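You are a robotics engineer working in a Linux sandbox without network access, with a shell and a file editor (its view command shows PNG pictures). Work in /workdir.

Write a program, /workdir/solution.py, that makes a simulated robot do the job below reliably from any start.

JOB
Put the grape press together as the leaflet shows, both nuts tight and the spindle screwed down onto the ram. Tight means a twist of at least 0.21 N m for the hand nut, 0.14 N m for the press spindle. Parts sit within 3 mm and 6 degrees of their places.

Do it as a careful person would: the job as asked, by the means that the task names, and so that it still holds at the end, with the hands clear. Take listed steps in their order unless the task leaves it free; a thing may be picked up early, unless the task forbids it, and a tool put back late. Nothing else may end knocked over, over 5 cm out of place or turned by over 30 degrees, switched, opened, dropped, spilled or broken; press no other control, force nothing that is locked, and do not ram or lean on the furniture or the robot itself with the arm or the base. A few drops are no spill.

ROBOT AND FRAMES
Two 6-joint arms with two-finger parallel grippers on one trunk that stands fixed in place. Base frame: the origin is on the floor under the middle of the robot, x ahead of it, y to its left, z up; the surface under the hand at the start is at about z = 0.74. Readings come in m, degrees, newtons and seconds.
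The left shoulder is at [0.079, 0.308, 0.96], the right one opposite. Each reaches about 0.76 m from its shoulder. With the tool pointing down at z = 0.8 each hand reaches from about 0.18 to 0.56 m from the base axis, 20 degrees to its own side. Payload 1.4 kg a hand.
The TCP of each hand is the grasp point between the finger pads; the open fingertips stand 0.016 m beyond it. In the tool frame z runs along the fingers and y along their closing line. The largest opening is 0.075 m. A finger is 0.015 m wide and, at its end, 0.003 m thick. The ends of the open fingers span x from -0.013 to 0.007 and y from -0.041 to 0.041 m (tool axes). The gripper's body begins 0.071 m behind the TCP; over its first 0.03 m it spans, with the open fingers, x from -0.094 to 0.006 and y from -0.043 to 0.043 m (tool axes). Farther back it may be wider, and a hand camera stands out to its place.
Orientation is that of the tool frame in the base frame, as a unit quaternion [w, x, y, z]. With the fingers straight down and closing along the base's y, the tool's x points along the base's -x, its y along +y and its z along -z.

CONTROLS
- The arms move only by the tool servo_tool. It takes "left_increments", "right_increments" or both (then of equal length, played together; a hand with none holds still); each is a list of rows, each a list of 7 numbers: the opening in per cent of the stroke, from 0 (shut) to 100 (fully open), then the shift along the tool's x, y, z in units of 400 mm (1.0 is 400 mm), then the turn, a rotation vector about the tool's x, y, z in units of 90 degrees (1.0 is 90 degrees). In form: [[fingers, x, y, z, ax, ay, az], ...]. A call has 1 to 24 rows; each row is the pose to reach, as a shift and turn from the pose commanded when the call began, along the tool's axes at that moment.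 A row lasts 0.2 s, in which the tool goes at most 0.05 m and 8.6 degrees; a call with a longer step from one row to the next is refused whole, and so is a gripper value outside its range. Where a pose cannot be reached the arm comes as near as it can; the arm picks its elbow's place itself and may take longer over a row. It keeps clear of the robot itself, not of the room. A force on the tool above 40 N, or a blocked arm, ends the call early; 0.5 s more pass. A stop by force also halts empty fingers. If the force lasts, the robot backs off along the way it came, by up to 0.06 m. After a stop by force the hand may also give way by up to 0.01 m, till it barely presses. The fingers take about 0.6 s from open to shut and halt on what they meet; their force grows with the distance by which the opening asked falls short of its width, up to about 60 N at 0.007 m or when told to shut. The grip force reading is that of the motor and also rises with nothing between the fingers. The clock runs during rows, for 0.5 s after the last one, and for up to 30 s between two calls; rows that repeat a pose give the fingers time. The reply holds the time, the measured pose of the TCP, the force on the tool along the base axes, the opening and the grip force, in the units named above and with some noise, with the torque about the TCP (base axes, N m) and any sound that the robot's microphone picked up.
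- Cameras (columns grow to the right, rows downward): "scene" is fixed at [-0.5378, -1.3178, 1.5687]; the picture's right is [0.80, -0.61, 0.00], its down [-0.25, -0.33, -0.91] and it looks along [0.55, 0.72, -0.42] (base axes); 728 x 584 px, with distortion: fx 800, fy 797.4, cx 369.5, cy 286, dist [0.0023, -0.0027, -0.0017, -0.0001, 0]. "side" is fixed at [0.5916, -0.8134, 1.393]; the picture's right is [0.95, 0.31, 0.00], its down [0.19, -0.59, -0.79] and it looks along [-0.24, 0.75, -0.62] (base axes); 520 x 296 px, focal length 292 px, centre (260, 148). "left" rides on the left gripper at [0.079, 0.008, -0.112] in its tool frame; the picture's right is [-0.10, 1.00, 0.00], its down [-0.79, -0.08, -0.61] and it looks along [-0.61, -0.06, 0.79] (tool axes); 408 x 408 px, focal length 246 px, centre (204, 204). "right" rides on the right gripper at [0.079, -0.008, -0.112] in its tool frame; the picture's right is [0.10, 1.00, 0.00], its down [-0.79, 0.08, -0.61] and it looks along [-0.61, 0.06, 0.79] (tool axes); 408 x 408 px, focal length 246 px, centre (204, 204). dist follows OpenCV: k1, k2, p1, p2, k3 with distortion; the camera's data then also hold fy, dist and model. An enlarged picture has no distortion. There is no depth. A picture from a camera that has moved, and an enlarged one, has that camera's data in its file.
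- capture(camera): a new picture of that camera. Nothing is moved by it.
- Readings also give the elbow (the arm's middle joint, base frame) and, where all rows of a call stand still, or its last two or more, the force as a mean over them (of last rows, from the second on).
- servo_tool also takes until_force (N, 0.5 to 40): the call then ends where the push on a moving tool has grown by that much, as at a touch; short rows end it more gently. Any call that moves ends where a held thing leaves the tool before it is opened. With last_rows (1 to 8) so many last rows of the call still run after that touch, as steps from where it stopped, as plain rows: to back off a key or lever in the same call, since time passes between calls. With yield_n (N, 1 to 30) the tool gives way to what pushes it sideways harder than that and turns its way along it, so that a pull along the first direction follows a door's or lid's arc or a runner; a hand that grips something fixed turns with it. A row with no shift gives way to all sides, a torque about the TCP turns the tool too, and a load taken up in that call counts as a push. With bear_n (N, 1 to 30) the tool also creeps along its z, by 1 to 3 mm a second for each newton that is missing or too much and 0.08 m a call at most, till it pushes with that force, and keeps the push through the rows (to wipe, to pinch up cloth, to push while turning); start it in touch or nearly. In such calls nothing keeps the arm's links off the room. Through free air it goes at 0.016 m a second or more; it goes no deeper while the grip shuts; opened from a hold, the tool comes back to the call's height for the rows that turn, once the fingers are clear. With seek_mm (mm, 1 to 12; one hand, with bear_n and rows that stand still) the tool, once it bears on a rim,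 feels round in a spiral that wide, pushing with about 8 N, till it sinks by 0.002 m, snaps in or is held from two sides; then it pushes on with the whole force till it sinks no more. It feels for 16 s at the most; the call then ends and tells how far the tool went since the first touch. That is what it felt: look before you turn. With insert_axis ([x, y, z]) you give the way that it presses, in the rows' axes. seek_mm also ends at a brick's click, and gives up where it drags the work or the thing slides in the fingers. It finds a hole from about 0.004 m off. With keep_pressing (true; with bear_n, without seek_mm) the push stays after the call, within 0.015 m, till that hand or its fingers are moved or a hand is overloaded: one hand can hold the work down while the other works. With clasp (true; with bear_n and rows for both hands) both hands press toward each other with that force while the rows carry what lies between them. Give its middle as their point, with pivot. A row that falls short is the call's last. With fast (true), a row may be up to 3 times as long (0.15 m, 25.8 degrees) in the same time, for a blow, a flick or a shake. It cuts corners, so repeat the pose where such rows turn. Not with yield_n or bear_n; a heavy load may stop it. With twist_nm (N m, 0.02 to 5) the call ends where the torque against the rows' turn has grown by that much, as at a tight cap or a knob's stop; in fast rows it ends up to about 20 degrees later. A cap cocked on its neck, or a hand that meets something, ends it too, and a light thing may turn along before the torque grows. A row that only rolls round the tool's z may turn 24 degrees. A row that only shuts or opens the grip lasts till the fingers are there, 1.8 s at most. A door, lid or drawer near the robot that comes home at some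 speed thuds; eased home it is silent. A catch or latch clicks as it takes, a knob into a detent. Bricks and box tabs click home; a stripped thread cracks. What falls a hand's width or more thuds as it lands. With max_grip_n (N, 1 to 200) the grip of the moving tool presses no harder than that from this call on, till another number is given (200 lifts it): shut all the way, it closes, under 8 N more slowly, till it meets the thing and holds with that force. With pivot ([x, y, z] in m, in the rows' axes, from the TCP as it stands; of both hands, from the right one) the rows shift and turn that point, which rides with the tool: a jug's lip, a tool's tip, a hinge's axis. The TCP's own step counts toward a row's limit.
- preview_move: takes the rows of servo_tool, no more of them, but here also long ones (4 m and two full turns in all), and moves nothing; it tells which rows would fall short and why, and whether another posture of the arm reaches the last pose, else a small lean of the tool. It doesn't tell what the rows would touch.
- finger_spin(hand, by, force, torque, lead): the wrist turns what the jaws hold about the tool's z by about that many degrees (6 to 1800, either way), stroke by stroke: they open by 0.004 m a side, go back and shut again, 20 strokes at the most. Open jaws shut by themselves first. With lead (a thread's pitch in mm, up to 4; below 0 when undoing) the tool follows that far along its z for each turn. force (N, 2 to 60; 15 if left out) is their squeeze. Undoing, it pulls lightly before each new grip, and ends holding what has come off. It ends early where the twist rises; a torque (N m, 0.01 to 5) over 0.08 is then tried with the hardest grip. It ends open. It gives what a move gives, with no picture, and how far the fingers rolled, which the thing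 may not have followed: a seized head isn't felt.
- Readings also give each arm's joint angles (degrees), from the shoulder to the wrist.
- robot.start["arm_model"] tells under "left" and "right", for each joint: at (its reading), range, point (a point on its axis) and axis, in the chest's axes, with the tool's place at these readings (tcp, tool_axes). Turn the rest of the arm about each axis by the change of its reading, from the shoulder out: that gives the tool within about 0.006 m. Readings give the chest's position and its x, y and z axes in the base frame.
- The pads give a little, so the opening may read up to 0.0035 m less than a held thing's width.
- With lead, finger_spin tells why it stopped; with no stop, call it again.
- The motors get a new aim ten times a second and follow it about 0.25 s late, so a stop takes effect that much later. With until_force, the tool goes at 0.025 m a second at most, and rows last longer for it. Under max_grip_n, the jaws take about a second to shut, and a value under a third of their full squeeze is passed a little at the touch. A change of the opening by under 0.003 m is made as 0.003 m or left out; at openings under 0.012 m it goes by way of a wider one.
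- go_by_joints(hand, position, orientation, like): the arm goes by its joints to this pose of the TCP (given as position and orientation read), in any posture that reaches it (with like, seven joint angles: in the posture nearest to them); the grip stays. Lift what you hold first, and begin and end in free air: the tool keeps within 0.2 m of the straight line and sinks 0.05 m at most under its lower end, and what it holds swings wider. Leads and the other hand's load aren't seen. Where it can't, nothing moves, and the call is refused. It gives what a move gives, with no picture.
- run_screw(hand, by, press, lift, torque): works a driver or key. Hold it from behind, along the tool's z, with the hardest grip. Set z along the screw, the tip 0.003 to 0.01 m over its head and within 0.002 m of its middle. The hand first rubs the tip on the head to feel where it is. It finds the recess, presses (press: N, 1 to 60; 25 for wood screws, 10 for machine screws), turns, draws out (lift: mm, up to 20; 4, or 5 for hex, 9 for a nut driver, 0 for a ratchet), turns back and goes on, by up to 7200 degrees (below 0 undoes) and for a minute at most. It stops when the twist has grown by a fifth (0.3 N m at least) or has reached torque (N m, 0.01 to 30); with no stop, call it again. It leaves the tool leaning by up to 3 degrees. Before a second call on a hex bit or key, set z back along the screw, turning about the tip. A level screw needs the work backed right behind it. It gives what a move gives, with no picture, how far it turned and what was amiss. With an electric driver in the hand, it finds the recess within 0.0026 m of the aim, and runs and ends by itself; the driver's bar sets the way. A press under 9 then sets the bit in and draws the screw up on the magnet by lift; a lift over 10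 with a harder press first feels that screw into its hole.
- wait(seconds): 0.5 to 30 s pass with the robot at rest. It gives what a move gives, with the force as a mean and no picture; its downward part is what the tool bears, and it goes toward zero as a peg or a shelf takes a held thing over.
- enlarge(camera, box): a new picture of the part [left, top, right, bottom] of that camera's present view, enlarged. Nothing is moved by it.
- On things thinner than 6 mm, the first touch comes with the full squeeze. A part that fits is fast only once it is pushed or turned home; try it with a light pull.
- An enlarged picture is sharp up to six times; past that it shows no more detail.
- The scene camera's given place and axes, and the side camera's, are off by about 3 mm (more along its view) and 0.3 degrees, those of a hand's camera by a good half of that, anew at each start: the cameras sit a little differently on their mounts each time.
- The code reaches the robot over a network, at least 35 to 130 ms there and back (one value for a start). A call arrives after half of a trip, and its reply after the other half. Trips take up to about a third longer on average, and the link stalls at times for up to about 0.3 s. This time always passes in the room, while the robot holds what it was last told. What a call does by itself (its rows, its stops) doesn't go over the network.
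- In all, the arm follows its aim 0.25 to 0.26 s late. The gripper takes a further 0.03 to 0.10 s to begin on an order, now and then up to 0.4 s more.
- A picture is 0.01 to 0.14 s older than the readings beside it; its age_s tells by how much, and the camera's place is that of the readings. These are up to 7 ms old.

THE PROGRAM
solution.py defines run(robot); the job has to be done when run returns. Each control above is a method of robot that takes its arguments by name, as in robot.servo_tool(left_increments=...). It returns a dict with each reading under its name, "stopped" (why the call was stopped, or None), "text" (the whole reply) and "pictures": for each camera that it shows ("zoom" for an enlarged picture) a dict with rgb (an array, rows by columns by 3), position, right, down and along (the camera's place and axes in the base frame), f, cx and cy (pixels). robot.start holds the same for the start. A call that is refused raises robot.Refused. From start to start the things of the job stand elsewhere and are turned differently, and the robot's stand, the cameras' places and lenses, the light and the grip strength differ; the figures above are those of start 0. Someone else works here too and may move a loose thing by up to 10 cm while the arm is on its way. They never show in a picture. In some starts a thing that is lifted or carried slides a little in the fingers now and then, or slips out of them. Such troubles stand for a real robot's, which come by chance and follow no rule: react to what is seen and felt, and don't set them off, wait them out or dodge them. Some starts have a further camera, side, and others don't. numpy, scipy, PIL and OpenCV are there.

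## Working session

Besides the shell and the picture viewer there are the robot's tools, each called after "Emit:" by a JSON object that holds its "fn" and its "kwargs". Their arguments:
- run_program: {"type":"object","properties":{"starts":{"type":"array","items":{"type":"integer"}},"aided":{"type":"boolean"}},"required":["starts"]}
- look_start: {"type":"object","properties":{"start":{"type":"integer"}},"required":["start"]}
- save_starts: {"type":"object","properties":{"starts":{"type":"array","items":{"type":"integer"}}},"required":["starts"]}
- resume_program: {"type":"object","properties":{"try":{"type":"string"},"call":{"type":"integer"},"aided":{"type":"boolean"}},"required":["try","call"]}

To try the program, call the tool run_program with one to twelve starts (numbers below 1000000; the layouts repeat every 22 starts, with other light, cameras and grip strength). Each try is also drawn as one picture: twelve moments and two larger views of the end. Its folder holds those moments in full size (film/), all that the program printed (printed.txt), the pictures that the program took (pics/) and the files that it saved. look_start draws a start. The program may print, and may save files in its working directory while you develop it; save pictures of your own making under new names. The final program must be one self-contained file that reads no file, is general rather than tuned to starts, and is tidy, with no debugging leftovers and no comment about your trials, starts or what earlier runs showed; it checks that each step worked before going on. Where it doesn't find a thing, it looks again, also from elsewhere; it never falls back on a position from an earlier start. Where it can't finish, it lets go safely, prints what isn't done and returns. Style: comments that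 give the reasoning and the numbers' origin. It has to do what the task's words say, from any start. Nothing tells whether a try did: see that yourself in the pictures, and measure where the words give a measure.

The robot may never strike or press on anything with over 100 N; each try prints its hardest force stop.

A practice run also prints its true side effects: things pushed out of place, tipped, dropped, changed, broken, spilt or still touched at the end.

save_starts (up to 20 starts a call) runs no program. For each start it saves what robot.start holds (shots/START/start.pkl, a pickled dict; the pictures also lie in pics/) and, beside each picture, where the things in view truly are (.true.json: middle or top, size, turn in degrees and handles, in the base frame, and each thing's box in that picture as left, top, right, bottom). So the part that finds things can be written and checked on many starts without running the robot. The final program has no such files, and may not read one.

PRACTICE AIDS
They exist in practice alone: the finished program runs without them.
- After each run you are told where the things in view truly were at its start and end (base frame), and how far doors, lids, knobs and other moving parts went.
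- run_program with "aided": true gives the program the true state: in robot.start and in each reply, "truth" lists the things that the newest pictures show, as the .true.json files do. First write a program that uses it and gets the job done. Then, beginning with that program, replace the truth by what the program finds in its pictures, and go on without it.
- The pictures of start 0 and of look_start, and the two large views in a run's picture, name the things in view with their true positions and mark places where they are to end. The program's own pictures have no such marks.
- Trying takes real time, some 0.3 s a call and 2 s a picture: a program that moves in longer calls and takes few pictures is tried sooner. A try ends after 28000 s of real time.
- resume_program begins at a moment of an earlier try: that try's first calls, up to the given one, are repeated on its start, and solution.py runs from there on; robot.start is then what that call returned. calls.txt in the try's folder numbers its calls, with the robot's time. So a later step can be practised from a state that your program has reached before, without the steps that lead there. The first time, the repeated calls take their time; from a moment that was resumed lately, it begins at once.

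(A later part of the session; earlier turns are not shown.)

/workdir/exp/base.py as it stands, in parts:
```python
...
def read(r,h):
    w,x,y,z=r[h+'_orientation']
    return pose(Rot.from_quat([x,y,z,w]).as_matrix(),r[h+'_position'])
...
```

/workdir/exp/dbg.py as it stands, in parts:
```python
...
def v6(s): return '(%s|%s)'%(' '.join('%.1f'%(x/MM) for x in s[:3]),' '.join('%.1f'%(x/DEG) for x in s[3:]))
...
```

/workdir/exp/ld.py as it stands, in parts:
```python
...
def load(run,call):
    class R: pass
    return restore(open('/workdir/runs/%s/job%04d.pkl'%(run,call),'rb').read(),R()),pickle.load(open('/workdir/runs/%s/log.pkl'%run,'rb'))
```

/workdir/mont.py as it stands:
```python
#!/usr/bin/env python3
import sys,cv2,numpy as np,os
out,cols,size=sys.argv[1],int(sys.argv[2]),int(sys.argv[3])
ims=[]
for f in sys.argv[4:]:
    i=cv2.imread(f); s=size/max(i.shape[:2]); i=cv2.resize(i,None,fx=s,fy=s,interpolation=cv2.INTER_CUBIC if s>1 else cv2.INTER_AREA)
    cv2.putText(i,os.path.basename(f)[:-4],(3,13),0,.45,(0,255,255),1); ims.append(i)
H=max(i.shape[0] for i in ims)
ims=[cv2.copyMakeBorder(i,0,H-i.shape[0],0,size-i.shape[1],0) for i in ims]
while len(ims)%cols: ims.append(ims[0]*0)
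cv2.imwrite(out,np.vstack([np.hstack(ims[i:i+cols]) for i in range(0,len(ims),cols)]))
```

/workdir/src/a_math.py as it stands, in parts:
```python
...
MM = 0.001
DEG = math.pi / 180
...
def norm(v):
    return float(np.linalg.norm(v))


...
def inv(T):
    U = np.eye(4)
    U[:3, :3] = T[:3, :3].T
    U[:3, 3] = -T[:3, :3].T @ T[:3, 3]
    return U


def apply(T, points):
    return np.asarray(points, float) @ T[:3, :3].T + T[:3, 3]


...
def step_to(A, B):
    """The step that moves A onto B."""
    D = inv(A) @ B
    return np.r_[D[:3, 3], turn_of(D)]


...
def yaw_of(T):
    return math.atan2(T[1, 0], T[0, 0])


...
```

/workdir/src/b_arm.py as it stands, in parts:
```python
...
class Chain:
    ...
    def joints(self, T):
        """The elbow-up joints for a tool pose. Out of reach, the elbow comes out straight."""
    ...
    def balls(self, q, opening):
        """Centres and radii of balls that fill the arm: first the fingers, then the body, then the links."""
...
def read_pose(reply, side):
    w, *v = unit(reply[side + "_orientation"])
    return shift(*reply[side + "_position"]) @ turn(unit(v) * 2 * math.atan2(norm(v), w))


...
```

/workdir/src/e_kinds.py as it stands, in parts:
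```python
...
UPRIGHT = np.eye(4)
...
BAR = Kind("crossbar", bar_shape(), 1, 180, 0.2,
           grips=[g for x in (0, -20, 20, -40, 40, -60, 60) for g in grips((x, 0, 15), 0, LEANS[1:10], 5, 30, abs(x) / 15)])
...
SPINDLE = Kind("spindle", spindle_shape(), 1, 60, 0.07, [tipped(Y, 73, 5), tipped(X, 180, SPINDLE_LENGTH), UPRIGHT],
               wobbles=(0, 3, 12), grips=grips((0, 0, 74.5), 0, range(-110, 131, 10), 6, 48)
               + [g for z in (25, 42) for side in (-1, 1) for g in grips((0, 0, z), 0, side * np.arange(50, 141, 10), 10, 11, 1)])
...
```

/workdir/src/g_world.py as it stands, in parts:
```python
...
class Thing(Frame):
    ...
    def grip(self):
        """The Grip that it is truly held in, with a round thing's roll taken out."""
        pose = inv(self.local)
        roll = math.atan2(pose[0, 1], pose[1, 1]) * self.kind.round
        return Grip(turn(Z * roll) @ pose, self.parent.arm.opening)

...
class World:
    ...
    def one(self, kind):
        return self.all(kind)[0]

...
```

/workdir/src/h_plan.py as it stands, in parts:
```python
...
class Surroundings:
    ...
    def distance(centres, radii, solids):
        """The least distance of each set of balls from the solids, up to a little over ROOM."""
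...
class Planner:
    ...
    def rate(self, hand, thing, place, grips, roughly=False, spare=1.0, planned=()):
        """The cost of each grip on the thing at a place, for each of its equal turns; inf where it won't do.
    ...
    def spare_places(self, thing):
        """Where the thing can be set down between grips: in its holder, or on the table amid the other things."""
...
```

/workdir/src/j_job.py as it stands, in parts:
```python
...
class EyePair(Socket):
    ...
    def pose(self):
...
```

```bash
cd /workdir && cat src/g_world.py
```

```text
# ---------------------------------------------------------------------------
# The world: finding the things and keeping track of them
# ---------------------------------------------------------------------------
ARM_REACH = 0.80        # nothing of the job lies farther from both shoulders
HALF_TURN = turn(Z * math.pi)


def along_own(pose, doubt, axes):
    """A covariance given along other axes and about their origin, told along the pose's own."""
    A = adjoint(inv(pose) @ axes)
    return A @ doubt @ A.T


class Thing(Frame):
    def __init__(self, belief, kind):
        super().__init__(belief, None, UPRIGHT, np.zeros((6, 6)))
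        self.kind, self.shape = kind, kind.shape
        self.found = False      # and not lost since
        self.socket = None      # the place that it sits in, unless that is the bare table

    @property
    def middle(self):
        return apply(self.pose, self.shape.middle)

    @property
    def known(self):
        return self.found and self.root.found

    @property
    def root(self):
        """The thing at the bottom of those that it sits on."""
        return self.parent.root if isinstance(self.parent, Thing) else self

    @property
    def held(self):
        return self.known and isinstance(self.parent, Hand)

    @property
    def place(self):
        """Where it is, as a Socket with the way out of it."""
        if self.socket:
            return Socket(self.parent, self.kind, inv(self.parent.pose) @ self.kind.stance(self.pose),
                          self.socket.stops / MM, self.socket.guided)
        return Socket(None, self.kind, self.kind.stance(self.pose))

    @property
    def grip(self):
        """The Grip that it is truly held in, with a round thing's roll taken out."""
        pose = inv(self.local)
        roll = math.atan2(pose[0, 1], pose[1, 1]) * self.kind.round
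        return Grip(turn(Z * roll) @ pose, self.parent.arm.opening)

    def play(self, mm, degrees):
        """The covariance of sliding so far: any way in the fingers, else across the table."""
        if not self.held:
            mm, degrees = (X + Y) * mm, Z * degrees
        return along_own(self.pose, spread(mm, degrees), shift(*self.middle))


def over(depth):
    """The stops for a part that a rod or hole takes over `depth` mm above its seat."""
    return (0, depth + 11, 2.5), (0, depth + 3, 0.8)


class Socket:
    """A place for a kind of part: on the press, in a holder or, with no owner, on the table.

    `stops` are the points on the way in at which to look and correct: mm along its x, mm upward, and how
    near the part has to be there. A `guided` part is led by a rod or hole from the last stop on.
    """

    def __init__(self, owner, kind, local, stops=((0, 25, 6), (0, 6, 2.5)), guided=False, wobble=0):
        self.owner, self.kind, self.local, self.guided, self.wobble = owner, kind, local, guided, wobble
        self.stops = np.array(stops) * MM

    @property
    def pose(self):
        return self.owner.pose @ self.local if self.owner else self.local

    @property
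    def way(self):
        """The stops as shifts in the base frame."""
        return self.stops[:, :2] @ (self.pose[:3, [0, 2]].T if self.owner else np.array([X, Z]))

    def miss(self, thing):
        """The step from this place to the thing, leaving out turns that make no difference."""
        step = min((step_to(self.pose @ S, thing.pose) for S in self.kind.turns), key=lambda s: norm(s[3:]))
        step[5] *= not self.kind.round
        return step


class Camera(Frame):
    def __init__(self, belief, hand, picture):
        self.given = inv(hand.arm.read) @ camera_pose(picture)
        super().__init__(belief, hand, self.given, spread(2, 0.25))
        self.name, self.whole = hand.arm.side, View.of(picture)
        # The gripper's body, low in the middle of the picture, is a neutral grey.
        height, width = picture["rgb"].shape[:2]
        body = picture["rgb"][3 * height // 4:, 3 * width // 8:5 * width // 8].mean(axis=(0, 1))
        self.balance = body.mean() / body

    def shows(self, tools, points):
        """The share of the points that lie in the picture's upper half, clear of the gripper, for a stack of tool poses."""
        seen_at = np.linalg.inv(tools @ self.local)[..., :3, :] @ np.c_[points, np.ones(len(points))].T
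        pixels = self.whole.project(seen_at.swapaxes(-1, -2))
        return (self.whole.inside(pixels) & (pixels[..., 1] < self.whole.centre[1])).mean(axis=-1)


class World:
    def __init__(self, robot):
        self.robot, self.belief = robot, Belief()
        self.hands = [Hand(self.belief, Arm(robot, side)) for side in ("left", "right")]
        self.cameras = {hand: Camera(self.belief, hand, robot.start["pictures"][hand.arm.side]) for hand in self.hands}
        self.things = [Thing(self.belief, kind) for kind in KINDS for _ in range(kind.count)]
        self.trunk = trunk_shape(), shift(*robot.start["chest position"])
        self.leads = []         # spots that are worth a look for what is missing
        self.thorough = False   # whether things are looked for that may have fallen
        holder, stand = self.one(HOLDER), self.one(TUBE_STAND)
        self.racks = [Socket(stand, TUBE, shift(0, y * MM, PEG_FOOT * MM), over(PEG_TOP - PEG_FOOT), True)
                      for y in (-PEG_Y, PEG_Y)]
        self.racks += [Socket(holder, STAPLE, shift(x * MM, 0, (HOLDER_TOP - LEG) * MM), over(LEG), True)
                       for x in STAPLE_HOLES]
        self.racks += [Socket(holder, SPINDLE, shift(SPINDLE_HOLE * MM, 0, 0), over(HOLDER_TOP), True)]
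        self.sockets = list(self.racks)     # and the places in the press that have been worked on

    def all(self, kind):
        return [thing for thing in self.things if thing.kind is kind]

    def one(self, kind):
        return self.all(kind)[0]

    def known(self, but=()):
        return [thing for thing in self.things if thing.known and thing not in but]

    def doubt(self, frame, other):
        """How far off the one may be, sideways, as seen from the other."""
        return math.sqrt(np.linalg.eigvalsh(self.belief.doubt_between(frame, other)[:3, :3])[-1])

    def sitter(self, socket):
        return next((thing for thing in self.known() if thing.socket is socket), None)

    def grasp(self, hand, thing, grip):
        """The pads bring a part to their middle and square it up; along them it stays where it was."""
        error = min((step_to(thing.place.pose @ S @ grip.pose, hand.pose) for S in thing.kind.turns), key=norm)
        squared = error * [0, 1, 0, 1, 0, 1]
        self.belief.attach(thing, hand)
        thing.local, thing.socket = moved(UPRIGHT, squared) @ thing.local, None
        doubt = spread(1, (2.5, 2, 2.5)) + np.outer(squared, squared) / 3
        self.belief.loosen(thing, along_own(thing.pose, doubt, hand.pose))
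        hand.arm.carry(thing.kind.mass, apply(thing.local, thing.shape.middle))

    def release(self, thing, place):
        self.belief.attach(thing, place.owner)
        thing.socket = place if place.owner else None
        self.belief.loosen(thing, spread(1.5, 1.5))

    def bed(self, thing, place):
        """A part that seems to lie on its seat lies flat on it. That leaves the pictures only two axes to tell."""
        miss = place.miss(thing) * [0, 0, 1, 1, 1, 0]
        if place.owner and abs(miss[2]) < 5 * MM and norm(miss[3:]) < 5 * DEG:
            weight = np.diag([0, 0, 1, 1, 1, 0]) @ np.linalg.inv(spread(0.4, 0.5))
            self.belief.fuse(thing, place.owner, moved(thing.local, -miss), weight)

    def lose(self, thing):
        self.leads.append(thing.middle)
        self.thorough = True
        self.belief.attach(thing, None)
        thing.found, thing.socket = False, None

    # --- pictures

    def picture(self, camera, points=None):
        """A new View: the whole picture, or enlarged to the given points in the base frame."""
        if points is None:
            picture = self.robot.capture(camera=camera.name)["pictures"][camera.name]
        else:
            whole, points = camera.whole, apply(inv(camera.pose), points)
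            pixels = np.clip(whole.project(points), 0, whole.size)
            low, high = pixels.min(axis=0), pixels.max(axis=0)
            least = max(1 / 6, whole.focal / max(points[:, 2].mean(), 0.1) / FINEST)
            size = np.floor(whole.size * np.clip(((high - low) / whole.size).max(), least, 1))
            corner = np.round(np.clip((low + high - size) / 2, 0, whole.size - size))
            box = [int(v) for v in (*corner, *(corner + size))]
            picture = self.robot.enlarge(camera=camera.name, box=box)["pictures"]["zoom"]
        # The camera's place has more digits than the hand's reading.
        arm = camera.parent.arm
        arm.read = camera_pose(picture) @ inv(camera.given)
        arm.q = arm.joints(arm.read)
        for hand in self.hands:
            hand.age()
        return View.of(picture, camera.balance)

    def robot_balls(self, camera):
        """The balls of both arms in a camera's frame, without those round the camera itself."""
        centres, radii = map(np.concatenate, zip(*(hand.arm.balls(hand.q, hand.arm.opening) for hand in self.hands)))
        centres = apply(inv(camera.pose), centres)
        ahead = centres[:, 2] > radii + 0.012
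        return centres[ahead], radii[ahead] + 0.8 * MM

    def cover(self, camera, shape, pose, but):
        """A test of which points (camera's frame) on a shape are hidden by the robot or by other things."""
        middle, to_camera = apply(pose, shape.middle), inv(camera.pose)

        def in_the_way(centres, radii):
            along = np.clip(centres @ middle / (middle @ middle), 0, 1)
            return lengths(centres - along[..., None] * middle) < radii + shape.radius + 0.03

        centres, radii = self.robot_balls(camera)
        near = in_the_way(centres, radii)
        centres, radii = centres[near], radii[near]
        solids = [(thing.shape, to_camera @ thing.pose) for thing in self.things
                  if thing is not but and (thing.known or (thing.found and thing.root is but))]
        solids = [(s, inv(T)) for s, T in solids if in_the_way(apply(T, s.middle), s.extent)]

        def hidden(points):
            along = np.clip(points @ centres.T / (points ** 2).sum(axis=1)[:, None], 0, 1)
            covered = (lengths(centres - along[..., None] * points[:, None]) < radii).any(axis=1)
            for solid, T in solids:
                covered |= solid.hides(apply(T, points), T[:3, 3])
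            return covered
        return hidden

    def fit(self, view, camera, thing, extra=0, near=None):
        """The best Fit of a thing, searched for as widely as it is in doubt and by `extra` more, or just `near` a pose."""
        guess, shape = inv(camera.pose) @ thing.pose, thing.shape
        doubt = self.belief.doubt_between(thing, camera) + extra
        start, reach = (guess, None) if near is None else (near, 1.5 * MM)
        hidden = self.cover(camera, shape, start, thing)
        if thing.kind is DISH and view.focal / norm(start[:3, 3]) > 800:     # its holes are then 3 pixels wide
            return SieveFit(view, shape, guess, doubt, hidden, start)
        unrolled = np.diag([1, 1, 1, 1, 1, 0.01 if thing.kind.round else 1])
        lobed = thing.kind.round and thing.kind.period and doubt[5, 5] > (5 * DEG) ** 2
        rolls = np.arange(-2, 2) * thing.kind.period / 4 * DEG if lobed else [0]
        fits = [Fit(view, shape, guess, doubt, hidden, pose @ turn(Z * roll), reach)
                for pose, roll in itertools.product(variants(view, shape, start, unrolled @ doubt @ unrolled), rolls)]
        return max(fits, key=lambda fit: fit.merit)

    def take(self, fit, frame, camera):
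        """Takes a Fit into the filter. Shapes and edges are true only to tenths of a mm, and less in depth."""
        middle = shift(*fit.shape.middle)
        sight = (inv(middle) @ inv(fit.pose))[:3, 3]
        floor = spread(0.15, 0.15 + 0.02 / fit.shape.radius)
        floor[:3, :3] += np.outer(sight, sight) * (0.002 + 0.12 * MM / fit.shape.radius) ** 2
        soften = np.linalg.inv(np.eye(6) + fit.weight @ along_own(UPRIGHT, floor, middle))
        weight = soften @ fit.weight
        step = step_to(inv(camera.pose) @ frame.pose, fit.pose)
        surprise = step @ np.linalg.solve(np.eye(6) + weight @ self.belief.doubt_between(frame, camera), weight) @ step
        if surprise > 25 and isinstance(frame, Thing):
            # Five times the doubt: the thing has moved, and the arm mustn't be blamed for it.
            step = adjoint(inv(middle)) @ step
            self.belief.loosen(frame, frame.play(norm(step[:3]) / MM, norm(step[3:]) / DEG))
        self.belief.fuse(frame, camera, fit.pose, weight, soften @ fit.pull)

    def track(self, view, camera, thing):
        """Measures a thing in a picture. True if it was seen, False if it is plainly gone, else None."""
        points = apply(inv(camera.pose) @ thing.pose, thing.shape.skin)
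        if not (view.inside(view.project(points)) & (points[:, 2] > 0.02)).any():
            return None
        fit = self.fit(view, camera, thing, spread(0.7, 0.5))
        if thing.kind is DISH and not isinstance(fit, SieveFit):
            return None
        plain = fit.share > 0.6 or (thing.held and fit.share > 0.25)
        if plain and not fit.sure:
            wider = self.fit(view, camera, thing, thing.play(6, 7) + spread(0.7, 0.5))
            fit = wider if wider.merit > fit.merit + 0.1 and wider.support > 0.85 else fit
        if fit.pixels > 50 and fit.support > 0.63 and fit.colour > 0.55:
            self.take(fit, thing, camera)
            return True
        near = norm(points.mean(axis=0)) < 0.38
        return False if plain and near and fit.merit < 0.85 and fit.support < 0.63 else None

    def see_fingers(self, view, camera):
        """Finds how the camera truly sits on its hand, from the fingers in its picture."""
        hand, shape = camera.parent, fingers_shape(camera.parent.arm.opening)
        guess = inv(camera.local)
        solids = [(thing.shape, inv(thing.pose) @ camera.pose) for thing in self.known()]
        fit = Fit(view, shape, guess, self.belief.doubt_between(hand, camera) + spread(0.3, 0.1),
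                  lambda points: np.any([s.hides(apply(T, points), T[:3, 3]) for s, T in solids] + [points[:, 2] < 0], axis=0))
        if fit.support > 0.7 and fit.share > 0.7:
            self.take(fit, hand, camera)

    def look(self, hand, things=(), closely=None):
        """Measures all that the hand's camera shows, then `things` again, enlarged to the points `closely`.

        Returns those of them that were seen. Loose things that are plainly gone are forgotten.
        """
        camera = self.cameras[hand]
        view = self.picture(camera)
        if not any(thing.held for thing in self.things):
            self.see_fingers(view, camera)
        seen = set()
        for thing in self.known():
            # The same view errs the same way again, so older pictures mustn't outweigh the newest.
            self.belief.loosen(thing, thing.play(0.2, 0.2) if thing.held else thing.play(0.1, 0.03))
            found = self.track(view, camera, thing)
            seen |= {thing} if found else set()
            if found is False and not thing.held and not thing.socket:
                self.lose(thing)
        if closely is not None:
            view = self.picture(camera, closely)
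            seen |= {thing for thing in things if thing.known and self.track(view, camera, thing)}
        return seen

    # --- searching

    def clashes(self, kind, pose, camera):
        """Whether a thing at this pose would lie inside a known one, or mostly behind them."""
        points, eye = apply(pose, kind.shape.spots[:80]), camera.pose[:3, 3]
        inside, behind = np.zeros((2, len(points)), bool)
        for other in self.known():
            T = inv(other.pose)
            if norm(other.middle - pose[:3, 3]) < other.shape.extent + 2 * kind.shape.radius + 0.2:
                inside |= other.shape.distance(apply(T, points)) < 1.5 * MM
                behind |= other.shape.hides(apply(T, points), apply(T, eye))
        return inside.mean() > 0.15 or behind.mean() > 0.6

    def propose(self, view, camera, kind):
        """Poses on the table at which the picture suggests a thing of this kind, the likeliest first."""
        shape, to_camera, eye = kind.shape, inv(camera.pose), camera.pose[:3, 3]
        pitch = max(0.04, 0.6 * shape.radius)
        poses = kind.lying(12 if shape.radius > 0.04 else 20, kind.rests + kind.falls * self.thorough)
        cells = np.array([(x, y, 0) for x in np.arange(-0.4, 0.95, pitch) for y in np.arange(-1.1, 1.1, pitch)])
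        away = np.min([lengths((cells - hand.arm.base)[:, :2]) for hand in self.hands], axis=0)
        cells = cells[away < ARM_REACH + shape.extent / 2]
        middles = apply(to_camera, cells + apply(poses[0], shape.middle))
        scales = view.focal / np.maximum(middles[:, 2], 1e-3)
        shown = view.inside(view.project(middles), -scales[:, None] * pitch / 2)
        shown &= (middles[:, 2] > 0.12) & (lengths(middles) < 0.8)
        found = []
        for cell, middle, scale in zip(cells[shown], middles[shown], scales[shown]):
            level = view.reduced(shape.radius * scale / 26)
            scale *= level.focal / view.focal
            reach = min(math.ceil(0.62 * pitch * scale), WIDEST_SCAN)
            near = int(reach + 0.7 * shape.radius * scale)
            x, y = np.maximum(np.round(level.project(middle)).astype(int) - near, 0)
            around = level.layers[:, y:y + 2 * near, x:x + 2 * near]
            cue = around[SLANTS + kind.stuff] * (around[:SLANTS].max(axis=0) > 0.3 if kind.stuff >= PALE else 1)
            if cue.sum() < 0.08 * (shape.radius * scale) ** 2:
                continue
            for pose in poses:
                guess = to_camera @ shift(*cell) @ pose
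                edges, colour = scan(level, shape, guess, reach)
                scores = edges + 0.4 * colour
                found.append((scores.max(), pose, shifted(level, shape, guess, scores)))
        proposals = []
        for score, pose, guess in sorted(found, key=lambda entry: -entry[0])[:80]:
            middle, ray = apply(pose, shape.middle), apply(camera.pose @ guess, shape.middle) - eye
            pose = shift(*(eye + ray * (middle - eye)[2] / ray[2] - middle)) @ pose
            again = any(norm(gap(pose, other) * [1, 1, 1, 0.1, 0.1, 0.1]) < 0.012 for other in proposals)
            if score > 0.4 and len(proposals) < 8 and not again and not self.clashes(kind, pose, camera):
                proposals.append(pose)
        return proposals

    def suppose(self, thing, pose, socket=None, mm=8, degrees=4):
        """Starts the thing's estimate afresh, in a socket or on the table, free to have slid and turned so far."""
        owner = socket and socket.owner
        thing.socket = socket
        self.belief.restart(thing, owner, inv(owner.pose) @ pose if owner else pose, spread(0.3, 0.3))
        rolling = spread(0, Z * 20 * thing.kind.round)
        self.belief.loosen(thing, rolling + (spread(1, 1) if socket else thing.play(mm, degrees)))

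    def search(self, hand):
        """Looks in the hand's picture for the things that are missing."""
        camera = self.cameras[hand]
        view = self.picture(camera)
        for centre, radius in zip(*self.robot_balls(camera)):
            cv2.circle(view.blind, np.round(view.project(centre)).astype(int).tolist(),
                       int(view.focal * radius / centre[2]) + 2, 1.0, -1)
        for kind in KINDS:
            missing = [thing for thing in self.all(kind) if not thing.found]
            # A tube on its peg looks like one on the table farther off, so its stand has to be known first.
            if not missing or (kind is TUBE and not self.one(TUBE_STAND).known):
                continue
            options = [(s.pose, s) for s in self.sockets if s.kind is kind and s.owner.known and not self.sitter(s)]
            options += [(pose, None) for pose in self.propose(view, camera, kind)]
            hints, glimpses = [], []
            for pose, socket in options:
                self.suppose(missing[0], pose, socket)
                fit = self.fit(view, camera, missing[0])
                # A corner of one white block looks like a corner of the other.
                whole = fit.share > (0.85 if kind in (HOLDER, TUBE_STAND) else 0.5)
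                if whole and fit.support > 0.65 and fit.colour > 0.6:
                    hints.append((fit, pose, socket))
                elif fit.share > 0.35 and fit.sure:
                    glimpses.append((fit.merit, apply(pose, kind.shape.middle)))
            hints.sort(key=lambda hint: -hint[0].merit)
            while hints and missing:
                first = hints[0][0].pose
                rivals = [hint for hint in hints if norm(np.cross(unit(apply(first, kind.shape.middle)),
                                                                  apply(hint[0].pose, kind.shape.middle))) < 0.03]
                hints = [hint for hint in hints if not any(hint is rival for rival in rivals)]
                if not self.clashes(kind, camera.pose @ first, camera) and self.confirm(missing[0], camera, rivals):
                    missing.pop(0)
            if missing and glimpses:
                self.leads.append(max(glimpses, key=lambda glimpse: glimpse[0])[1])

    def confirm(self, thing, camera, rivals):
        """Accepts the best of rival readings of one spot, if an enlarged picture bears it out."""
        corners = apply(camera.pose @ rivals[0][0].pose, thing.shape.skin)
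        view = self.picture(camera, np.vstack([corners + 0.006, corners - 0.006]))
        closer = []
        for fit, pose, socket in rivals[:5]:
            self.suppose(thing, pose, socket)
            closer.append((self.fit(view, camera, thing, near=fit.pose), pose, socket))
        fit, pose, socket = max(closer, key=lambda hint: hint[0].merit + 0.1 * bool(hint[2]))
        if thing.kind in (PAN, HOLDER):
            # Only a spout or some holes tell these from their half turn.
            self.suppose(thing, pose @ HALF_TURN)
            turned = self.fit(view, camera, thing, near=fit.pose @ HALF_TURN)
            if abs(turned.support - fit.support) < 0.03:
                return False
            fit, pose = (turned, pose @ HALF_TURN) if turned.support > fit.support else (fit, pose)
        thing.found = fit.support > 0.72 and fit.colour > 0.8
        if thing.found:
            self.suppose(thing, pose, socket, 50, 20)
            self.take(fit, thing, camera)
        return thing.found
```

```bash
cd /workdir && ls; cat exp/ld.py; cat exp/heads.sh exp/brief.sh; cat exp/dbg.py; ls runs 2>/dev/null | tail -12
```

```text
build.sh
exp
mine
mont.py
old
pics
resume.sh
runs
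shots
solution.py
src
start0
import glob,os,sys
os.chdir('/tmp')
exec(''.join(open(f).read() for f in sorted(glob.glob(os.environ.get('SRC','/workdir/src')+'/*.py')) if 'dbg' not in f)+open('/workdir/exp/dbg.py').read())
def load(run,call):
    class R: pass
    return restore(open('/workdir/runs/%s/job%04d.pkl'%(run,call),'rb').read(),R()),pickle.load(open('/workdir/runs/%s/log.pkl'%run,'rb'))
#!/bin/bash
grep -E "PICK|PUT|GOAL|TROUBLE|STOP|SOUND|SCREW|TUG|LOSE|SURVEY|REFUSED" /workdir/runs/$1/say.txt | grep -v "missing \[\]" | sed -E 's/ +/ /g' | cut -c1-150 | head -${2:-60}
#!/bin/bash
# brief.sh RUN from to [width]
awk -v a=${2:-0} -v b=${3:-99999} '{n=substr($1,2)+0} n>=a && n<=b' /workdir/runs/$1/say.txt | sed -E 's/ ok [0-9.]+\/([0-9.]+)\/[0-9.]+ d/ \1 d/g; s/ +/ /g' | cut -c1-${4:-190}


# ======== development hooks
import pickle,time,traceback,sys
np.set_printoptions(precision=1,suppress=True,linewidth=200)
_L=open('say.txt','w'); G={'pic':0,'call':0,'t':0,'truth':[]}
def say(*a): print('[%d]'%G['call'],*a,file=_L,flush=True)
def v6(s): return '(%s|%s)'%(' '.join('%.1f'%(x/MM) for x in s[:3]),' '.join('%.1f'%(x/DEG) for x in s[3:]))
NAMES={'press pan':PAN,'strainer dish':DISH,'basket half':HALF,'brass staple':STAPLE,'spacer tube':TUBE,'press ram':RAM,'crossbar':BAR,'hand nut':NUT,'press spindle':SPINDLE,'spacer holder':TUBE_STAND,'press parts holder':HOLDER,'press leaflet':LEAFLET}
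CEN={PAN:(0,-14,85),HALF:(32,0,42.5),LEAFLET:(0,159,-19.5)}
def centre(kind,pose): return apply(pose,np.array(CEN[kind])*MM if kind in CEN else kind.shape.middle)
class Spy:
    def __init__(s,r): s.r=r; s.start=r.start; s.log=[]; s.Refused=r.Refused
    def __getattr__(s,n):
        def f(**k):
            G['call']+=1
            try: r=getattr(s.r,n)(**k)
            except s.Refused as e: say('REFUSED',n,e); raise
            G['last']=r; G['t']=r.get('time_s',G['t'])
            if r.get('pictures') and 'truth' in r: t=r['truth']; G['truth']=t['things'] if isinstance(t,dict) else t
            if r.get('pictures'):
                p=next(iter(r['pictures'].values())); G['npic']=G.get('npic',-1)+1; G.setdefault('pics',[]).append((G['npic'],{a:b for a,b in p.items() if a!='rgb'},k.get('box'),G['call']))
            if r.get('stopped'): say('STOP',r['stopped'])
            snd=[l for l in r.get('text','').splitlines() if 'sound' in l.lower() or 'heard' in l.lower()]
            if snd: say('SOUND',snd)
            s.log.append((n,k,{a:b for a,b in r.items() if a not in('pictures','truth')})); return r
        return f
def wrapm(cls,name,before=None,after=None):
    f=getattr(cls,name)
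    def g(s,*a,**k):
        if before: before(s,*a,**k)
        r=f(s,*a,**k)
        if after: after(s,r,*a,**k)
        return r
    setattr(cls,name,g)
def tr(thing):
    c=[t for t in G['truth'] if NAMES.get(t['name']) is thing.kind]
    return min(c,key=lambda t:norm(centre(thing.kind,thing.pose)-t['centre'])) if c else None
def flush_pic():
    if G.get('im') is not None and G.get('drawn'): cv2.imwrite('ov%04d.jpg'%G['imcall'],G['im'],[cv2.IMWRITE_JPEG_QUALITY,85])
    G['im']=None
def _pic(s,view,camera,points=None):
    flush_pic(); G['im']=cv2.resize(view.rgb.astype('u1')[...,::-1],None,fx=1.5,fy=1.5,interpolation=cv2.INTER_CUBIC); G['imcall']=G['call']; G['drawn']=0; G['zoom']=points is not None
wrapm(World,'picture',after=_pic)
def status(fit,im,k=1.5):
    v=fit.view; k=len(im)/v.size[1]; o=fit.shape.outline(inv(fit.pose)[:3,3]); p,l=o[:2]; ok=v.inside(v.project(apply(fit.pose,p)))
    if fit.hidden: ok&=~fit.hidden(l)
    if ok.sum()<2: return
    px,nr,_=trace(v,fit.pose,o.only(ok)); off,cl=v.edges_near(px,nr,2)
    for u,o,c in zip((px+.5)*k-.5,off,cl): cv2.circle(im,tuple((u*16).round().astype(int)),16,(0,255,0) if c>.25 and abs(o)<1.3 else (255,128,0) if c>.25 else (0,0,255),-1,cv2.LINE_AA,4)
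def _fit(s,fit,view,camera,thing,*a,**k): G['fit']=fit; G.setdefault('fits',[]).append(fit)
wrapm(World,'fit',after=_fit)
_track=World.track
def track(s,view,camera,thing):
    G['fit']=None; G['fits']=[]; b=inv(camera.pose)@thing.pose; r=_track(s,view,camera,thing); f=G['fit']
    if f is not None and f.pixels>0:
        status(f,G['im']); G['drawn']=1
        if thing in G.get('watch',()) or r is False:
            G.setdefault('notes',[]).append('%s%s %s %.2f/%.2f/%.2f d%.1f'%('z:' if G['zoom'] else '',thing.kind.name.split()[-1][:4],{True:'ok',False:'GONE',None:'no'}[r],f.share,f.support,f.colour,norm(apply(inv(camera.pose)@thing.pose,thing.shape.middle)-apply(b,thing.shape.middle))/MM))
    return r
World.track=track
_study=Worker.glance
def study(s,thing,place=None,*a,**k):
    G['watch']=[thing]+([place.owner] if place and place.owner else []); G['notes']=[]
    try: return _study(s,thing,place,*a,**k)
    finally:
        o=''; t=tr(thing)
        if place:
            o='miss'+v6(place.miss(thing)); tp=place.owner and tr(place.owner)
            if t and tp:
                R=turn(-Z*tp['yaw']*DEG)[:3,:3]; e=place.owner.pose[:3,:3].T@(centre(thing.kind,thing.pose)-centre(place.owner.kind,place.owner.pose))-R@np.subtract(t['centre'],tp['centre']); o+=' err%s t%s'%(e/MM,t['tilt'])
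        elif t: o='tilt%s'%t['tilt']
        say('  study',', '.join(G['notes']),o); G['watch']=[]; flush_pic()
Worker.glance=study
def lean(T): return math.acos(-T[2,2])/DEG
wrapm(Worker,'pick',lambda s,t,g:say('PICK',s.arm.side,t.kind.name,'at',t.middle/MM,'cost %.1f'%g.cost,'t=%.0f'%G['t']),lambda s,r,t,g:say(' held',v6(step_to(g.square.pose,t.grip.pose)),'open %.1f'%(s.arm.opening/MM),'tilt %.0f'%lean(s.hand.pose)))
wrapm(Worker,'put',lambda s,t,p:say('PUT',s.arm.side,t.kind.name,p.owner and p.owner.kind.name,p.pose[:3,3]/MM,'t=%.0f'%G['t']))
wrapm(Worker,'settle',lambda s,*a:G.update(c0=G['call'],e0=gap(s.hand.pose,a[0])),lambda s,r,T,*a:say('   settle',v6(G['e0']),G['call']-G['c0'],v6(gap(s.hand.pose,T))))
wrapm(Worker,'creep',lambda s,*a:G.update(c0=G['call']),lambda s,r,T,w:say('   creep',w/MM,G['call']-G['c0'],'lag %.1f'%(r/MM),v6(gap(T,s.hand.pose))))
wrapm(Worker,'screw',lambda s,t,th,g,a:say('SCREW',s.arm.side,t.kind.name,'lean %.0f'%lean(g.pose),a[[0,-1]]/DEG,'t=%.0f'%G['t']))
wrapm(Worker,'lower',None,lambda s,r,T,*a:say('   lower',r,v6(gap(T,s.hand.pose))))
wrapm(Worker,'travel',lambda s,q:G.update(c0=G['call']),lambda s,r,q:say('   travel',G['call']-G['c0'],v6(gap(s.arm.tool(q),s.hand.pose))))
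def _conf(s,r,thing,camera,rivals):
    t=tr(thing); f=max(G['fits'],key=lambda f:f.merit); g=rivals[0][0]; P=camera.pose@f.pose; e=t and (centre(thing.kind,P)-t['centre'])/MM
    if G.get('im') is not None: status(f,G['im']); G['drawn']=1
    say('  confirm',thing.kind.name,r,'%.2f/%.2f/%.2f'%(g.share,g.support,g.colour),'z %.2f/%.2f'%(f.support,f.colour),np.round(centre(thing.kind,P)/MM),'tilt %.0f'%(math.acos(min(1,P[2,2]))/DEG),e,'WRONG' if t and thing.kind is not LEAFLET and r!=(norm(e)<25) else '')
wrapm(World,'confirm',lambda *a:G.update(fits=[]),_conf)
wrapm(Job,'survey',None,lambda s,r,*a:say('SURVEY missing',[t.kind.name for t in s.world.things if not t.known]))
_ti=Trouble.__init__
def _tinit(s,*a):
    _ti(s,*a)
    if 'no hand gets' not in a[0]: say('TROUBLE',*a); print('T%d'%G['call'],*a)
Trouble.__init__=_tinit
import io,base64,zlib
def _consts():
    c={'SIEVE':SIEVE}
    for i,k in enumerate(KINDS):
        c['k%d'%i]=k; c['s%d'%i]=k.shape
        for j,g in enumerate(k.grips): c['g%d_%d'%(i,j)]=g
    return c
def snapshot(job,name):
    ids={id(v):k for k,v in _consts().items()}; ids[id(job.world.robot)]='robot'
    for k,v in list(globals().items()):
        if isinstance(v,type) and v.__module__==Job.__module__: ids[id(v)]='C:'+k
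    class P(pickle.Pickler):
        def persistent_id(s,o): return ids.get(id(o))
    for c in job.world.cameras.values(): c.whole.rgb=c.whole.tones=c.whole.blind=None
    P(open(name,'wb')).dump(job)
def restore(data,robot):
    c=dict(_consts(),robot=robot)
    class U(pickle.Unpickler):
        def persistent_load(s,k): return globals()[k[2:]] if k.startswith('C:') else c[k]
    return U(io.BytesIO(data)).load()
def _snap(s,goal):
    G['job']=s
    if G.get('skip'): return
    say('GOAL',goal.kind.name); snapshot(s,'job%04d.pkl'%G['call'])
wrapm(Job,'complete',_snap)
wrapm(Worker,'tug',lambda s,p,g:say('TUG',s.arm.side,p.pose[:3,3]/MM,yaw_of(p.pose)/DEG),lambda s,r,p,g:say(' TUGGED',p.pose[:3,3]/MM,yaw_of(p.pose)/DEG))
wrapm(World,'lose',lambda s,t:say('LOSE',t.kind.name,t.middle/MM))
EV=[]
def _code(place):
    job=G['job']
    if place is None: return None
    if place.owner is None: return ('table',KINDS.index(place.kind),place.local)
    for i,r in enumerate(job.world.racks):
        if r is place: return ('rack',i)
    for i,st in enumerate(job.steps):
        for j,g in enumerate(st):
            if g is place: return ('goal',i,j)
            if getattr(g,'start',None) is place: return ('start',i,j)
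def _th(t): return (KINDS.index(t.kind),t.middle,t.held)
def event(cls,name,enc):
    f=getattr(cls,name)
    def g(s,*a,**k):
        if G.get('inev'): return f(s,*a,**k)
        w=G['job'].world; G['inev']=1; G['pics']=[]; e=dict(name=name,call=G['call'],arms=[(h.arm.q.copy(),h.arm.read.copy(),h.arm.opening) for h in w.hands],**enc(s,*a,**k))
        try: return f(s,*a,**k)
        finally: G['inev']=0; e['pics']=G['pics']; e['truth']=G['truth']; EV.append(e)
    setattr(cls,name,g)
event(World,'look',lambda s,h,*a:dict(side=h.arm.side))
event(World,'search',lambda s,h,*a:dict(side=h.arm.side))
event(Worker,'study',lambda s,t,p=None:dict(side=s.arm.side,thing=_th(t),place=_code(p)))
event(Worker,'glance',lambda s,t,p=None,m=0:dict(side=s.arm.side,thing=_th(t),place=_code(p)))
event(World,'bed',lambda s,t,p:dict(thing=_th(t),place=_code(p)))
event(World,'grasp',lambda s,h,t,g:dict(side=h.arm.side,thing=_th(t),grip=g.pose))
event(World,'release',lambda s,t,p:dict(thing=_th(t),place=_code(p)))
wrapm(Job,'__init__',None,lambda s,r,robot:G.update(job=s))
RESUME=None
def _resumed(robot):
    G['call']=RESUME[0]; job=restore(zlib.decompress(base64.b64decode(RESUME[1])),robot); G['job']=job
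    if len(RESUME)>2: return RESUME[2](job)
    print(job.assemble()); job.persist(job.clear_hands,tries=3)
_run0=run
def _run(robot): return _resumed(robot) if RESUME else _run0(robot)
def run(robot):
    robot=Spy(robot); t0=time.time(); c0=time.process_time()
    try: _run(robot)
    except BaseException: say(traceback.format_exc()); print(traceback.format_exc()[-120:])
    finally:
        flush_pic(); pickle.dump(robot.log,open('log.pkl','wb')); pickle.dump((robot.start,EV),open('events.pkl','wb')); print('calls',G['call'],'real %.0f cpu %.0f sim %.0f'%(time.time()-t0,time.process_time()-c0,G['t']))

_follow=Arm.follow
def _fol(s,path,*a,**k):
    r=_follow(s,path,*a,**k)
    if G.get('clutched'): say('   twist',G['clutched'],r,(s.torque*100).round(),v6(gap(s.tool(path[-1]),s.read)))
    return r
Arm.follow=_fol
wrapm(Arm,'fingers',lambda s,w,**k:G.update(clutched=0))
wrapm(Worker,'clutch',None,lambda s,r,t,f:G.update(clutched=round(f)))
020_start9
021_start0
022_start0
023_start0
024_start0
024_start2
024_start5
024_start6
025_start1
025_start2
025_start3
025_start9
```

```bash
cd /workdir && grep -h "STOP" runs/025_start9/say.txt | cut -c1-200 | sort | uniq -c | sort -rn | head -5; exp/brief.sh 025_start1 495 545 170 | head -50
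```

```text
      1 [989] STOP stopped in row 14 (left hand): the held thing left the tool; the commanded pose is now the measured one
      1 [974] STOP stopped in row 21 (left hand): the held thing left the tool; the commanded pose is now the measured one
      1 [1054] STOP stopped in row 14 (left hand): the held thing left the tool; the commanded pose is now the measured one
      1 [1041] STOP stopped in row 14 (left hand): the held thing left the tool; the commanded pose is now the measured one
      1 [1028] STOP stopped in row 16 (left hand): the held thing left the tool; the commanded pose is now the measured one
[495] settle (1.5 0.7 -0.2|0.1 0.1 0.1) 1 (0.4 -0.0 0.2|0.0 0.1 0.2)
[498] creep [ 0. 0. 10.8] 3 lag 1.0 (-1.1 -0.1 1.0|-0.1 -0.2 -0.1)
[504] creep [0. 0. 6.] 2 lag 0.6 (0.6 -0.7 0.6|0.1 -0.1 -0.1)
[504] lower True (0.6 -0.7 -0.4|0.1 -0.1 -0.1)
[509] study pan 0.96 d0.4, tube 0.95 d0.4, z:pan 0.98 d0.0, z:tube 0.96 d0.4 miss(0.5 -0.3 0.1|0.0 0.0 0.0) err[-0.6 0.1 -0.4] t0
[510] GOAL crossbar
[510] SURVEY missing []
[512] travel 1 (-0.6 2.6 4.4|0.4 -0.4 0.1)
[512] PICK right crossbar at [ 412.6 -300. 751.4] cost 0.0 t=617
[513] travel 1 (0.2 2.4 -5.7|-0.2 -0.0 0.3)
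[515] study cros 1.00 d2.6, z:cros 1.00 d0.4 tilt0
[520] settle (0.5 -1.1 5.8|-0.1 -0.2 0.3) 4 (-0.6 -0.7 -0.4|-0.2 0.2 -0.1)
[522] study cros 1.00 d0.8, z:cros 1.00 d0.1 tilt0
[522] settle (-0.2 -0.9 0.4|-0.2 0.1 -0.2) 0 (-0.2 -0.9 0.4|-0.2 0.1 -0.2)
[523] settle (-0.3 0.7 0.2|0.1 -0.1 0.1) 0 (-0.3 0.7 0.2|0.1 -0.1 0.1)
[527] study cros 0.97 d0.8, z:cros 0.97 d0.3 tilt1
[527] held (0.0 0.2 0.4|-0.4 1.7 -179.7) open 29.9 tilt 1
[527] TROUBLE no crossbar can be brought to its place
[530] GOAL crossbar
[530] SURVEY missing []
[530] TROUBLE no crossbar can be brought to its place
[532] GOAL crossbar
[532] SURVEY missing []
[532] TROUBLE no crossbar can be brought to its place
[534] GOAL crossbar
[534] SURVEY missing []
[534] TROUBLE no crossbar can be brought to its place
[536] GOAL crossbar
[536] SURVEY missing []
[536] TROUBLE no crossbar can be brought to its place
[538] GOAL crossbar
[538] SURVEY missing []
[538] TROUBLE no crossbar can be brought to its place
[540] GOAL crossbar
[540] SURVEY missing []
[540] TROUBLE no crossbar can be brought to its place
[542] GOAL crossbar
[542] SURVEY missing []
[542] TROUBLE no crossbar can be brought to its place
[544] GOAL crossbar
[544] SURVEY missing []
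[544] TROUBLE no crossbar can be brought to its place
```

```bash
cd /workdir && export OMP_NUM_THREADS=1 OPENBLAS_NUM_THREADS=1; cat > /tmp/d1.py <<'E'
exec(open('/workdir/exp/ld.py').read())
job,L=load('025_start1',530)
w=job.world
for t in w.things: print(t.kind.name,t.known,t.held,np.round(t.middle/MM), t.socket is not None)
bar=w.one(BAR)
print(v6(step_to(UPRIGHT,bar.grip.pose)))
ps=job.planner.spare_places(bar); print(len(ps))
goal=job.steps[5][0]
for h in w.hands: print(h.arm.side,np.round(job.planner.rate(h,bar,goal,BAR.grips).min(),1))
print(job.planner.rate(bar.parent,bar,goal,[bar.grip],spare=0.2))
print(sorted(job.planner.rate(bar.parent,bar,p,[bar.grip],spare=0.4).min() for p in ps)[:10])
print(np.unique(np.round([p.pose[:2,3]/MM for p in ps]),axis=0))
E
python3 /tmp/d1.py
```

```text
pan True False [410. 189. 827.] False
leaflet True False [738.  28. 789.] False
basket half True False [419. 225. 795.] True
basket half True False [428. 158. 795.] True
ram True False [423. 191. 806.] True
crossbar True True [ 409. -301.  775.] False
parts holder True False [542. -75. 761.] False
strainer dish True False [425. 191. 761.] True
spacer holder True False [316. 601. 768.] False
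spacer tube True False [408. 290. 809.] True
spacer tube True False [441.  92. 809.] True
spindle True False [ 557. -235.  755.] False
nut True False [653.  74. 748.] False
nut True False [617. -71. 749.] False
staple True False [499. 204. 827.] True
staple True False [348. 179. 828.] True
(-0.0 0.2 19.6|178.9 -0.4 -0.4)
27
left 0.1
right inf
[[inf inf]]
[np.float64(inf), np.float64(inf), np.float64(inf), np.float64(inf), np.float64(inf), np.float64(inf), np.float64(inf), np.float64(inf), np.float64(inf), np.float64(inf)]
[[360. 355.]
 [360. 390.]
 [360. 425.]
 [360. 460.]
 [360. 495.]
 [395. 390.]
 [395. 425.]
 [395. 460.]
 [430. 390.]
 [570. 180.]]
```

```bash
cd /workdir && export OMP_NUM_THREADS=1 OPENBLAS_NUM_THREADS=1; cat > /tmp/d1.py <<'E'
exec(open('/workdir/exp/ld.py').read())
st,EVs=pickle.load(open('/workdir/runs/025_start1/events.pkl','rb'))
last=None
for e in EVs:
    t=[t for t in e['truth'] if t['name']=='press spindle']
    if t:
        c=np.array(t[0]['centre'])/MM
        if last is None or norm(c-last)>1: print(e['call'],e['name'],e.get('side'),c,t[0]['yaw'],t[0]['tilt'])
        elif 440<e['call']<530: print('   same',e['call'],e.get('side'))
        last=c
job,L=load('025_start1',510)
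w=job.world
for k in (SPINDLE,BAR): t=w.one(k); print(t.known,t.middle/MM,yaw_of(t.pose)/DEG,t.pose[:3,2])
E
python3 /tmp/d1.py; grep -n -i spin runs/025_start1/say.txt | head -8 | cut -c1-200; ls runs/025_start1/ov05[12]*
```

```text
3 look left [ 559. -228.  757.] 77.0 73
   same 446 left
   same 459 None
   same 462 left
   same 464 None
   same 467 left
   same 472 left
   same 476 left
   same 478 left
   same 482 left
   same 486 left
   same 492 left
   same 504 None
   same 507 left
   same 509 None
   same 513 right
   same 520 right
   same 524 right
525 glance right [ 546. -223.  757.] 138.0 73
True [ 556.3 -235.   755.6] -164.5301514166191 [-0.2 -0.9  0.3]
True [ 412.6 -300.   751.4] 106.44481618323371 [-0.  0.  1.]
8:[10]   confirm spindle False 0.78/0.80/0.99 z 0.64/0.99 [ 557. -239.  758.] tilt 74 [ -2.5 -10.8   0.8] WRONG
9:[11]   confirm spindle False 0.67/0.76/0.99 z 0.46/0.94 [ 553. -286.  757.] tilt 73 [ -5.6 -57.8   0.1] 
27:[35]   confirm spindle False 0.57/0.70/0.64 z 0.54/0.75 [585. -74. 754.] tilt 71 [ 26.5 154.2  -3.5] 
31:[41]   confirm spindle False 1.00/0.78/0.78 z 0.39/0.90 [914. 387. 756.] tilt 73 [355.3 615.3  -1.1] 
41:[55]   confirm spindle True 1.00/0.96/0.99 z 0.86/0.98 [ 562. -233.  752.] tilt 71 [ 3.4 -4.9 -4.6] 
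runs/025_start1/ov0514.jpg
runs/025_start1/ov0515.jpg
runs/025_start1/ov0521.jpg
runs/025_start1/ov0522.jpg
runs/025_start1/ov0526.jpg
runs/025_start1/ov0527.jpg
```

```bash
cd /workdir && python3 mont.py mine/m.png 3 480 runs/025_start1/ov0514.jpg runs/025_start1/ov0521.jpg runs/025_start1/ov0526.jpg; grep -n "^52[2-6]" runs/025_start1/calls.txt | cut -c1-200
```

```text
522:522 625.1 s enlarge
523:523 627.5 s servo_tool
524:524 628.6 s servo_tool
525:525 630.4 s servo_tool
526:526 630.5 s capture
```

View /workdir/mine/m.png

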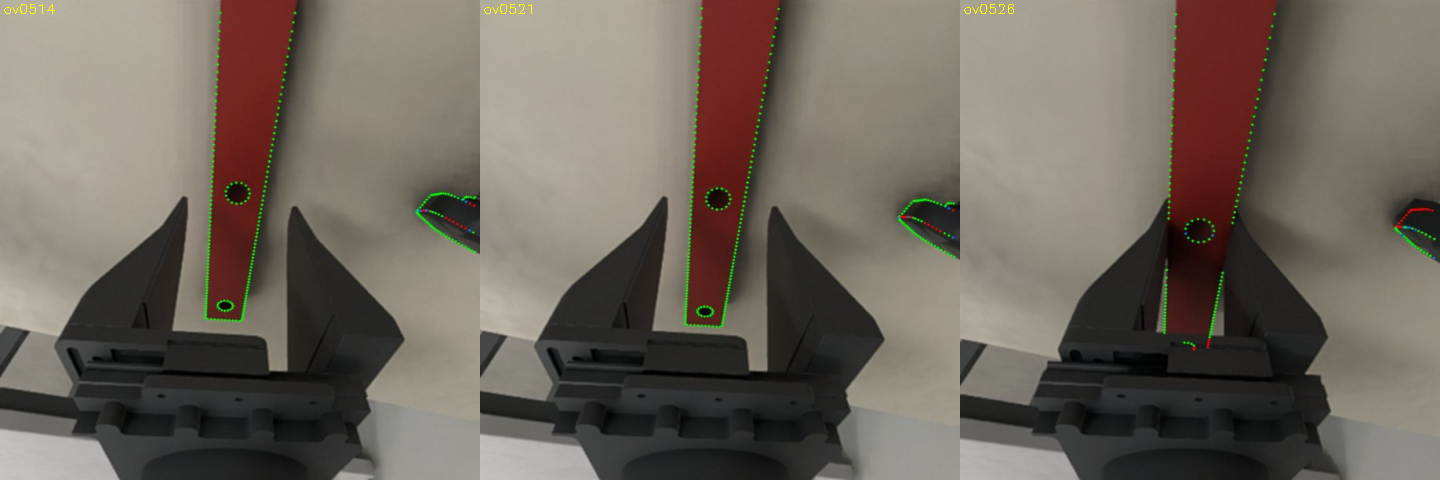

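```bash
cd /workdir && export OMP_NUM_THREADS=1 OPENBLAS_NUM_THREADS=1; ls runs/025_start1 | grep -v -E "^ov|^job"; cat > /tmp/d1.py <<'E'
exec(open('/workdir/exp/ld.py').read())
job,L=load('025_start1',510)
w=job.world; sp=w.one(SPINDLE); h=w.hands[1]
for i in range(510,530):
    r=L[i][2]
    if 'right_position' in r:
        q=h.arm.joints(read_pose(r,'right'))+h.offset; c,rad=h.arm.balls(q,r['right_opening'])
        d=sp.shape.distance(apply(inv(sp.pose),c))-rad
        print(i+1,L[i][0],'%.0f mm ball %d'%(d.min()/MM,d.argmin()),np.array(r['right_ft_force']),np.array(r['right_position'])*1000)
E
python3 /tmp/d1.py
```

```text
calls.txt
events.pkl
film
film.png
log.pkl
pics
printed.txt
say.txt
solution.py
511 servo_tool 481 mm ball 0 [-0.4 -0.3  0.2] [ 161.  -478.  1029.4]
512 servo_tool 481 mm ball 0 [ 0.1  0.5 -1. ] [ 161.  -478.  1029.4]
513 servo_tool 86 mm ball 2 [0.3 0.4 1.4] [ 421.5 -295.6  793.5]
516 servo_tool 86 mm ball 20 [-0.5  0.9  1. ] [ 419.9 -294.2  784.2]
517 go_by_joints 88 mm ball 6 [ 2.1  0.  -1. ] [ 419.6 -296.5  789.7]
518 go_by_joints 85 mm ball 2 [ 0.2  0.3 -0.2] [ 422.6 -294.8  791.2]
519 go_by_joints 88 mm ball 6 [ 0.8 -0.3  0.7] [ 418.7 -294.3  789.5]
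520 go_by_joints 86 mm ball 3 [ 1.3 -0.1 -1.4] [ 421.  -294.5  790.5]
523 servo_tool 76 mm ball 42 [0.5 0.  0.3] [ 421.4 -296.   758.5]
524 servo_tool 80 mm ball 99 [0.5 0.3 1. ] [ 420.7 -295.9  757.3]
525 servo_tool 94 mm ball 99 [ 0.7 -0.6 -4.5] [ 419.3 -296.9  778.8]
528 go_by_joints 93 mm ball 99 [ 1.  -0.7 -3.3] [ 420.3 -296.7  778. ]
529 servo_tool 93 mm ball 99 [-0.4  0.1 -3.5] [ 419.5 -297.   778. ]
530 servo_tool 96 mm ball 99 [ 0.8  0.1 -5.2] [ 417.2 -297.   781.2]
```

```bash
cd /workdir && grep -n "PICK.*nut" runs/025_start2/say.txt | head -3 | cut -c1-150; n=$(grep "PICK.*nut" runs/025_start2/say.txt | tail -1 | sed -E 's/\[([0-9]+)\].*/\1/'); exp/brief.sh 025_start2 $n $((n+20)) 170 | head -14; ls runs/025_start2/ov* | awk -v n=$n '{k=substr($0,length($0)-7,4)+0} k>=n' | head -3
```

```text
445:[837] PICK left nut at [ 374.1 -200.4  749.2] cost 0.4 t=837
533:[1035] PICK right nut at [673.8 -34.9 748.9] cost 0.5 t=1183
544:[1049] PICK right nut at [671.  -41.4 748.9] cost 0.5 t=1196
[1120] confirm nut True 1.00/0.99/0.99 z 0.83/0.99 [668. -42. 749.] tilt 0 [-4.5 2.4 -0.2] 
[1120] SURVEY missing []
[1120] PICK right nut at [668.4 -41.6 748.9] cost 0.5 t=1296
[1121] travel 1 (0.1 1.0 1.3|0.1 0.1 0.3)
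[1123] study tilt0
[1123] LOSE nut [668.4 -41.6 748.9]
[1123] TROUBLE the nut isn't seen where it should be
[1124] travel 1 (0.0 -0.2 1.5|-0.4 -0.1 0.6)
runs/025_start2/ov1120.jpg
runs/025_start2/ov1122.jpg
```

```bash
cd /workdir && ls runs/025_start2/pics | tail -4; python3 mont.py mine/m.png 3 480 runs/025_start2/ov1119.jpg runs/025_start2/ov1122.jpg $(ls runs/025_start2/pics/*right*.png | tail -1)
```

```text
986_left.json
986_left.png
987_zoom.json
987_zoom.png[ WARN:0@0.009] global loadsave.cpp:275 findDecoder imread_('runs/025_start2/ov1119.jpg'): can't open/read file: check file path/integrity
Traceback (most recent call last):
  File "/workdir/mont.py", line 6, in <module>
    i=cv2.imread(f); s=size/max(i.shape[:2]); i=cv2.resize(i,None,fx=s,fy=s,interpolation=cv2.INTER_CUBIC if s>1 else cv2.INTER_AREA)
                                ^^^^^^^
AttributeError: 'NoneType' object has no attribute 'shape'
```

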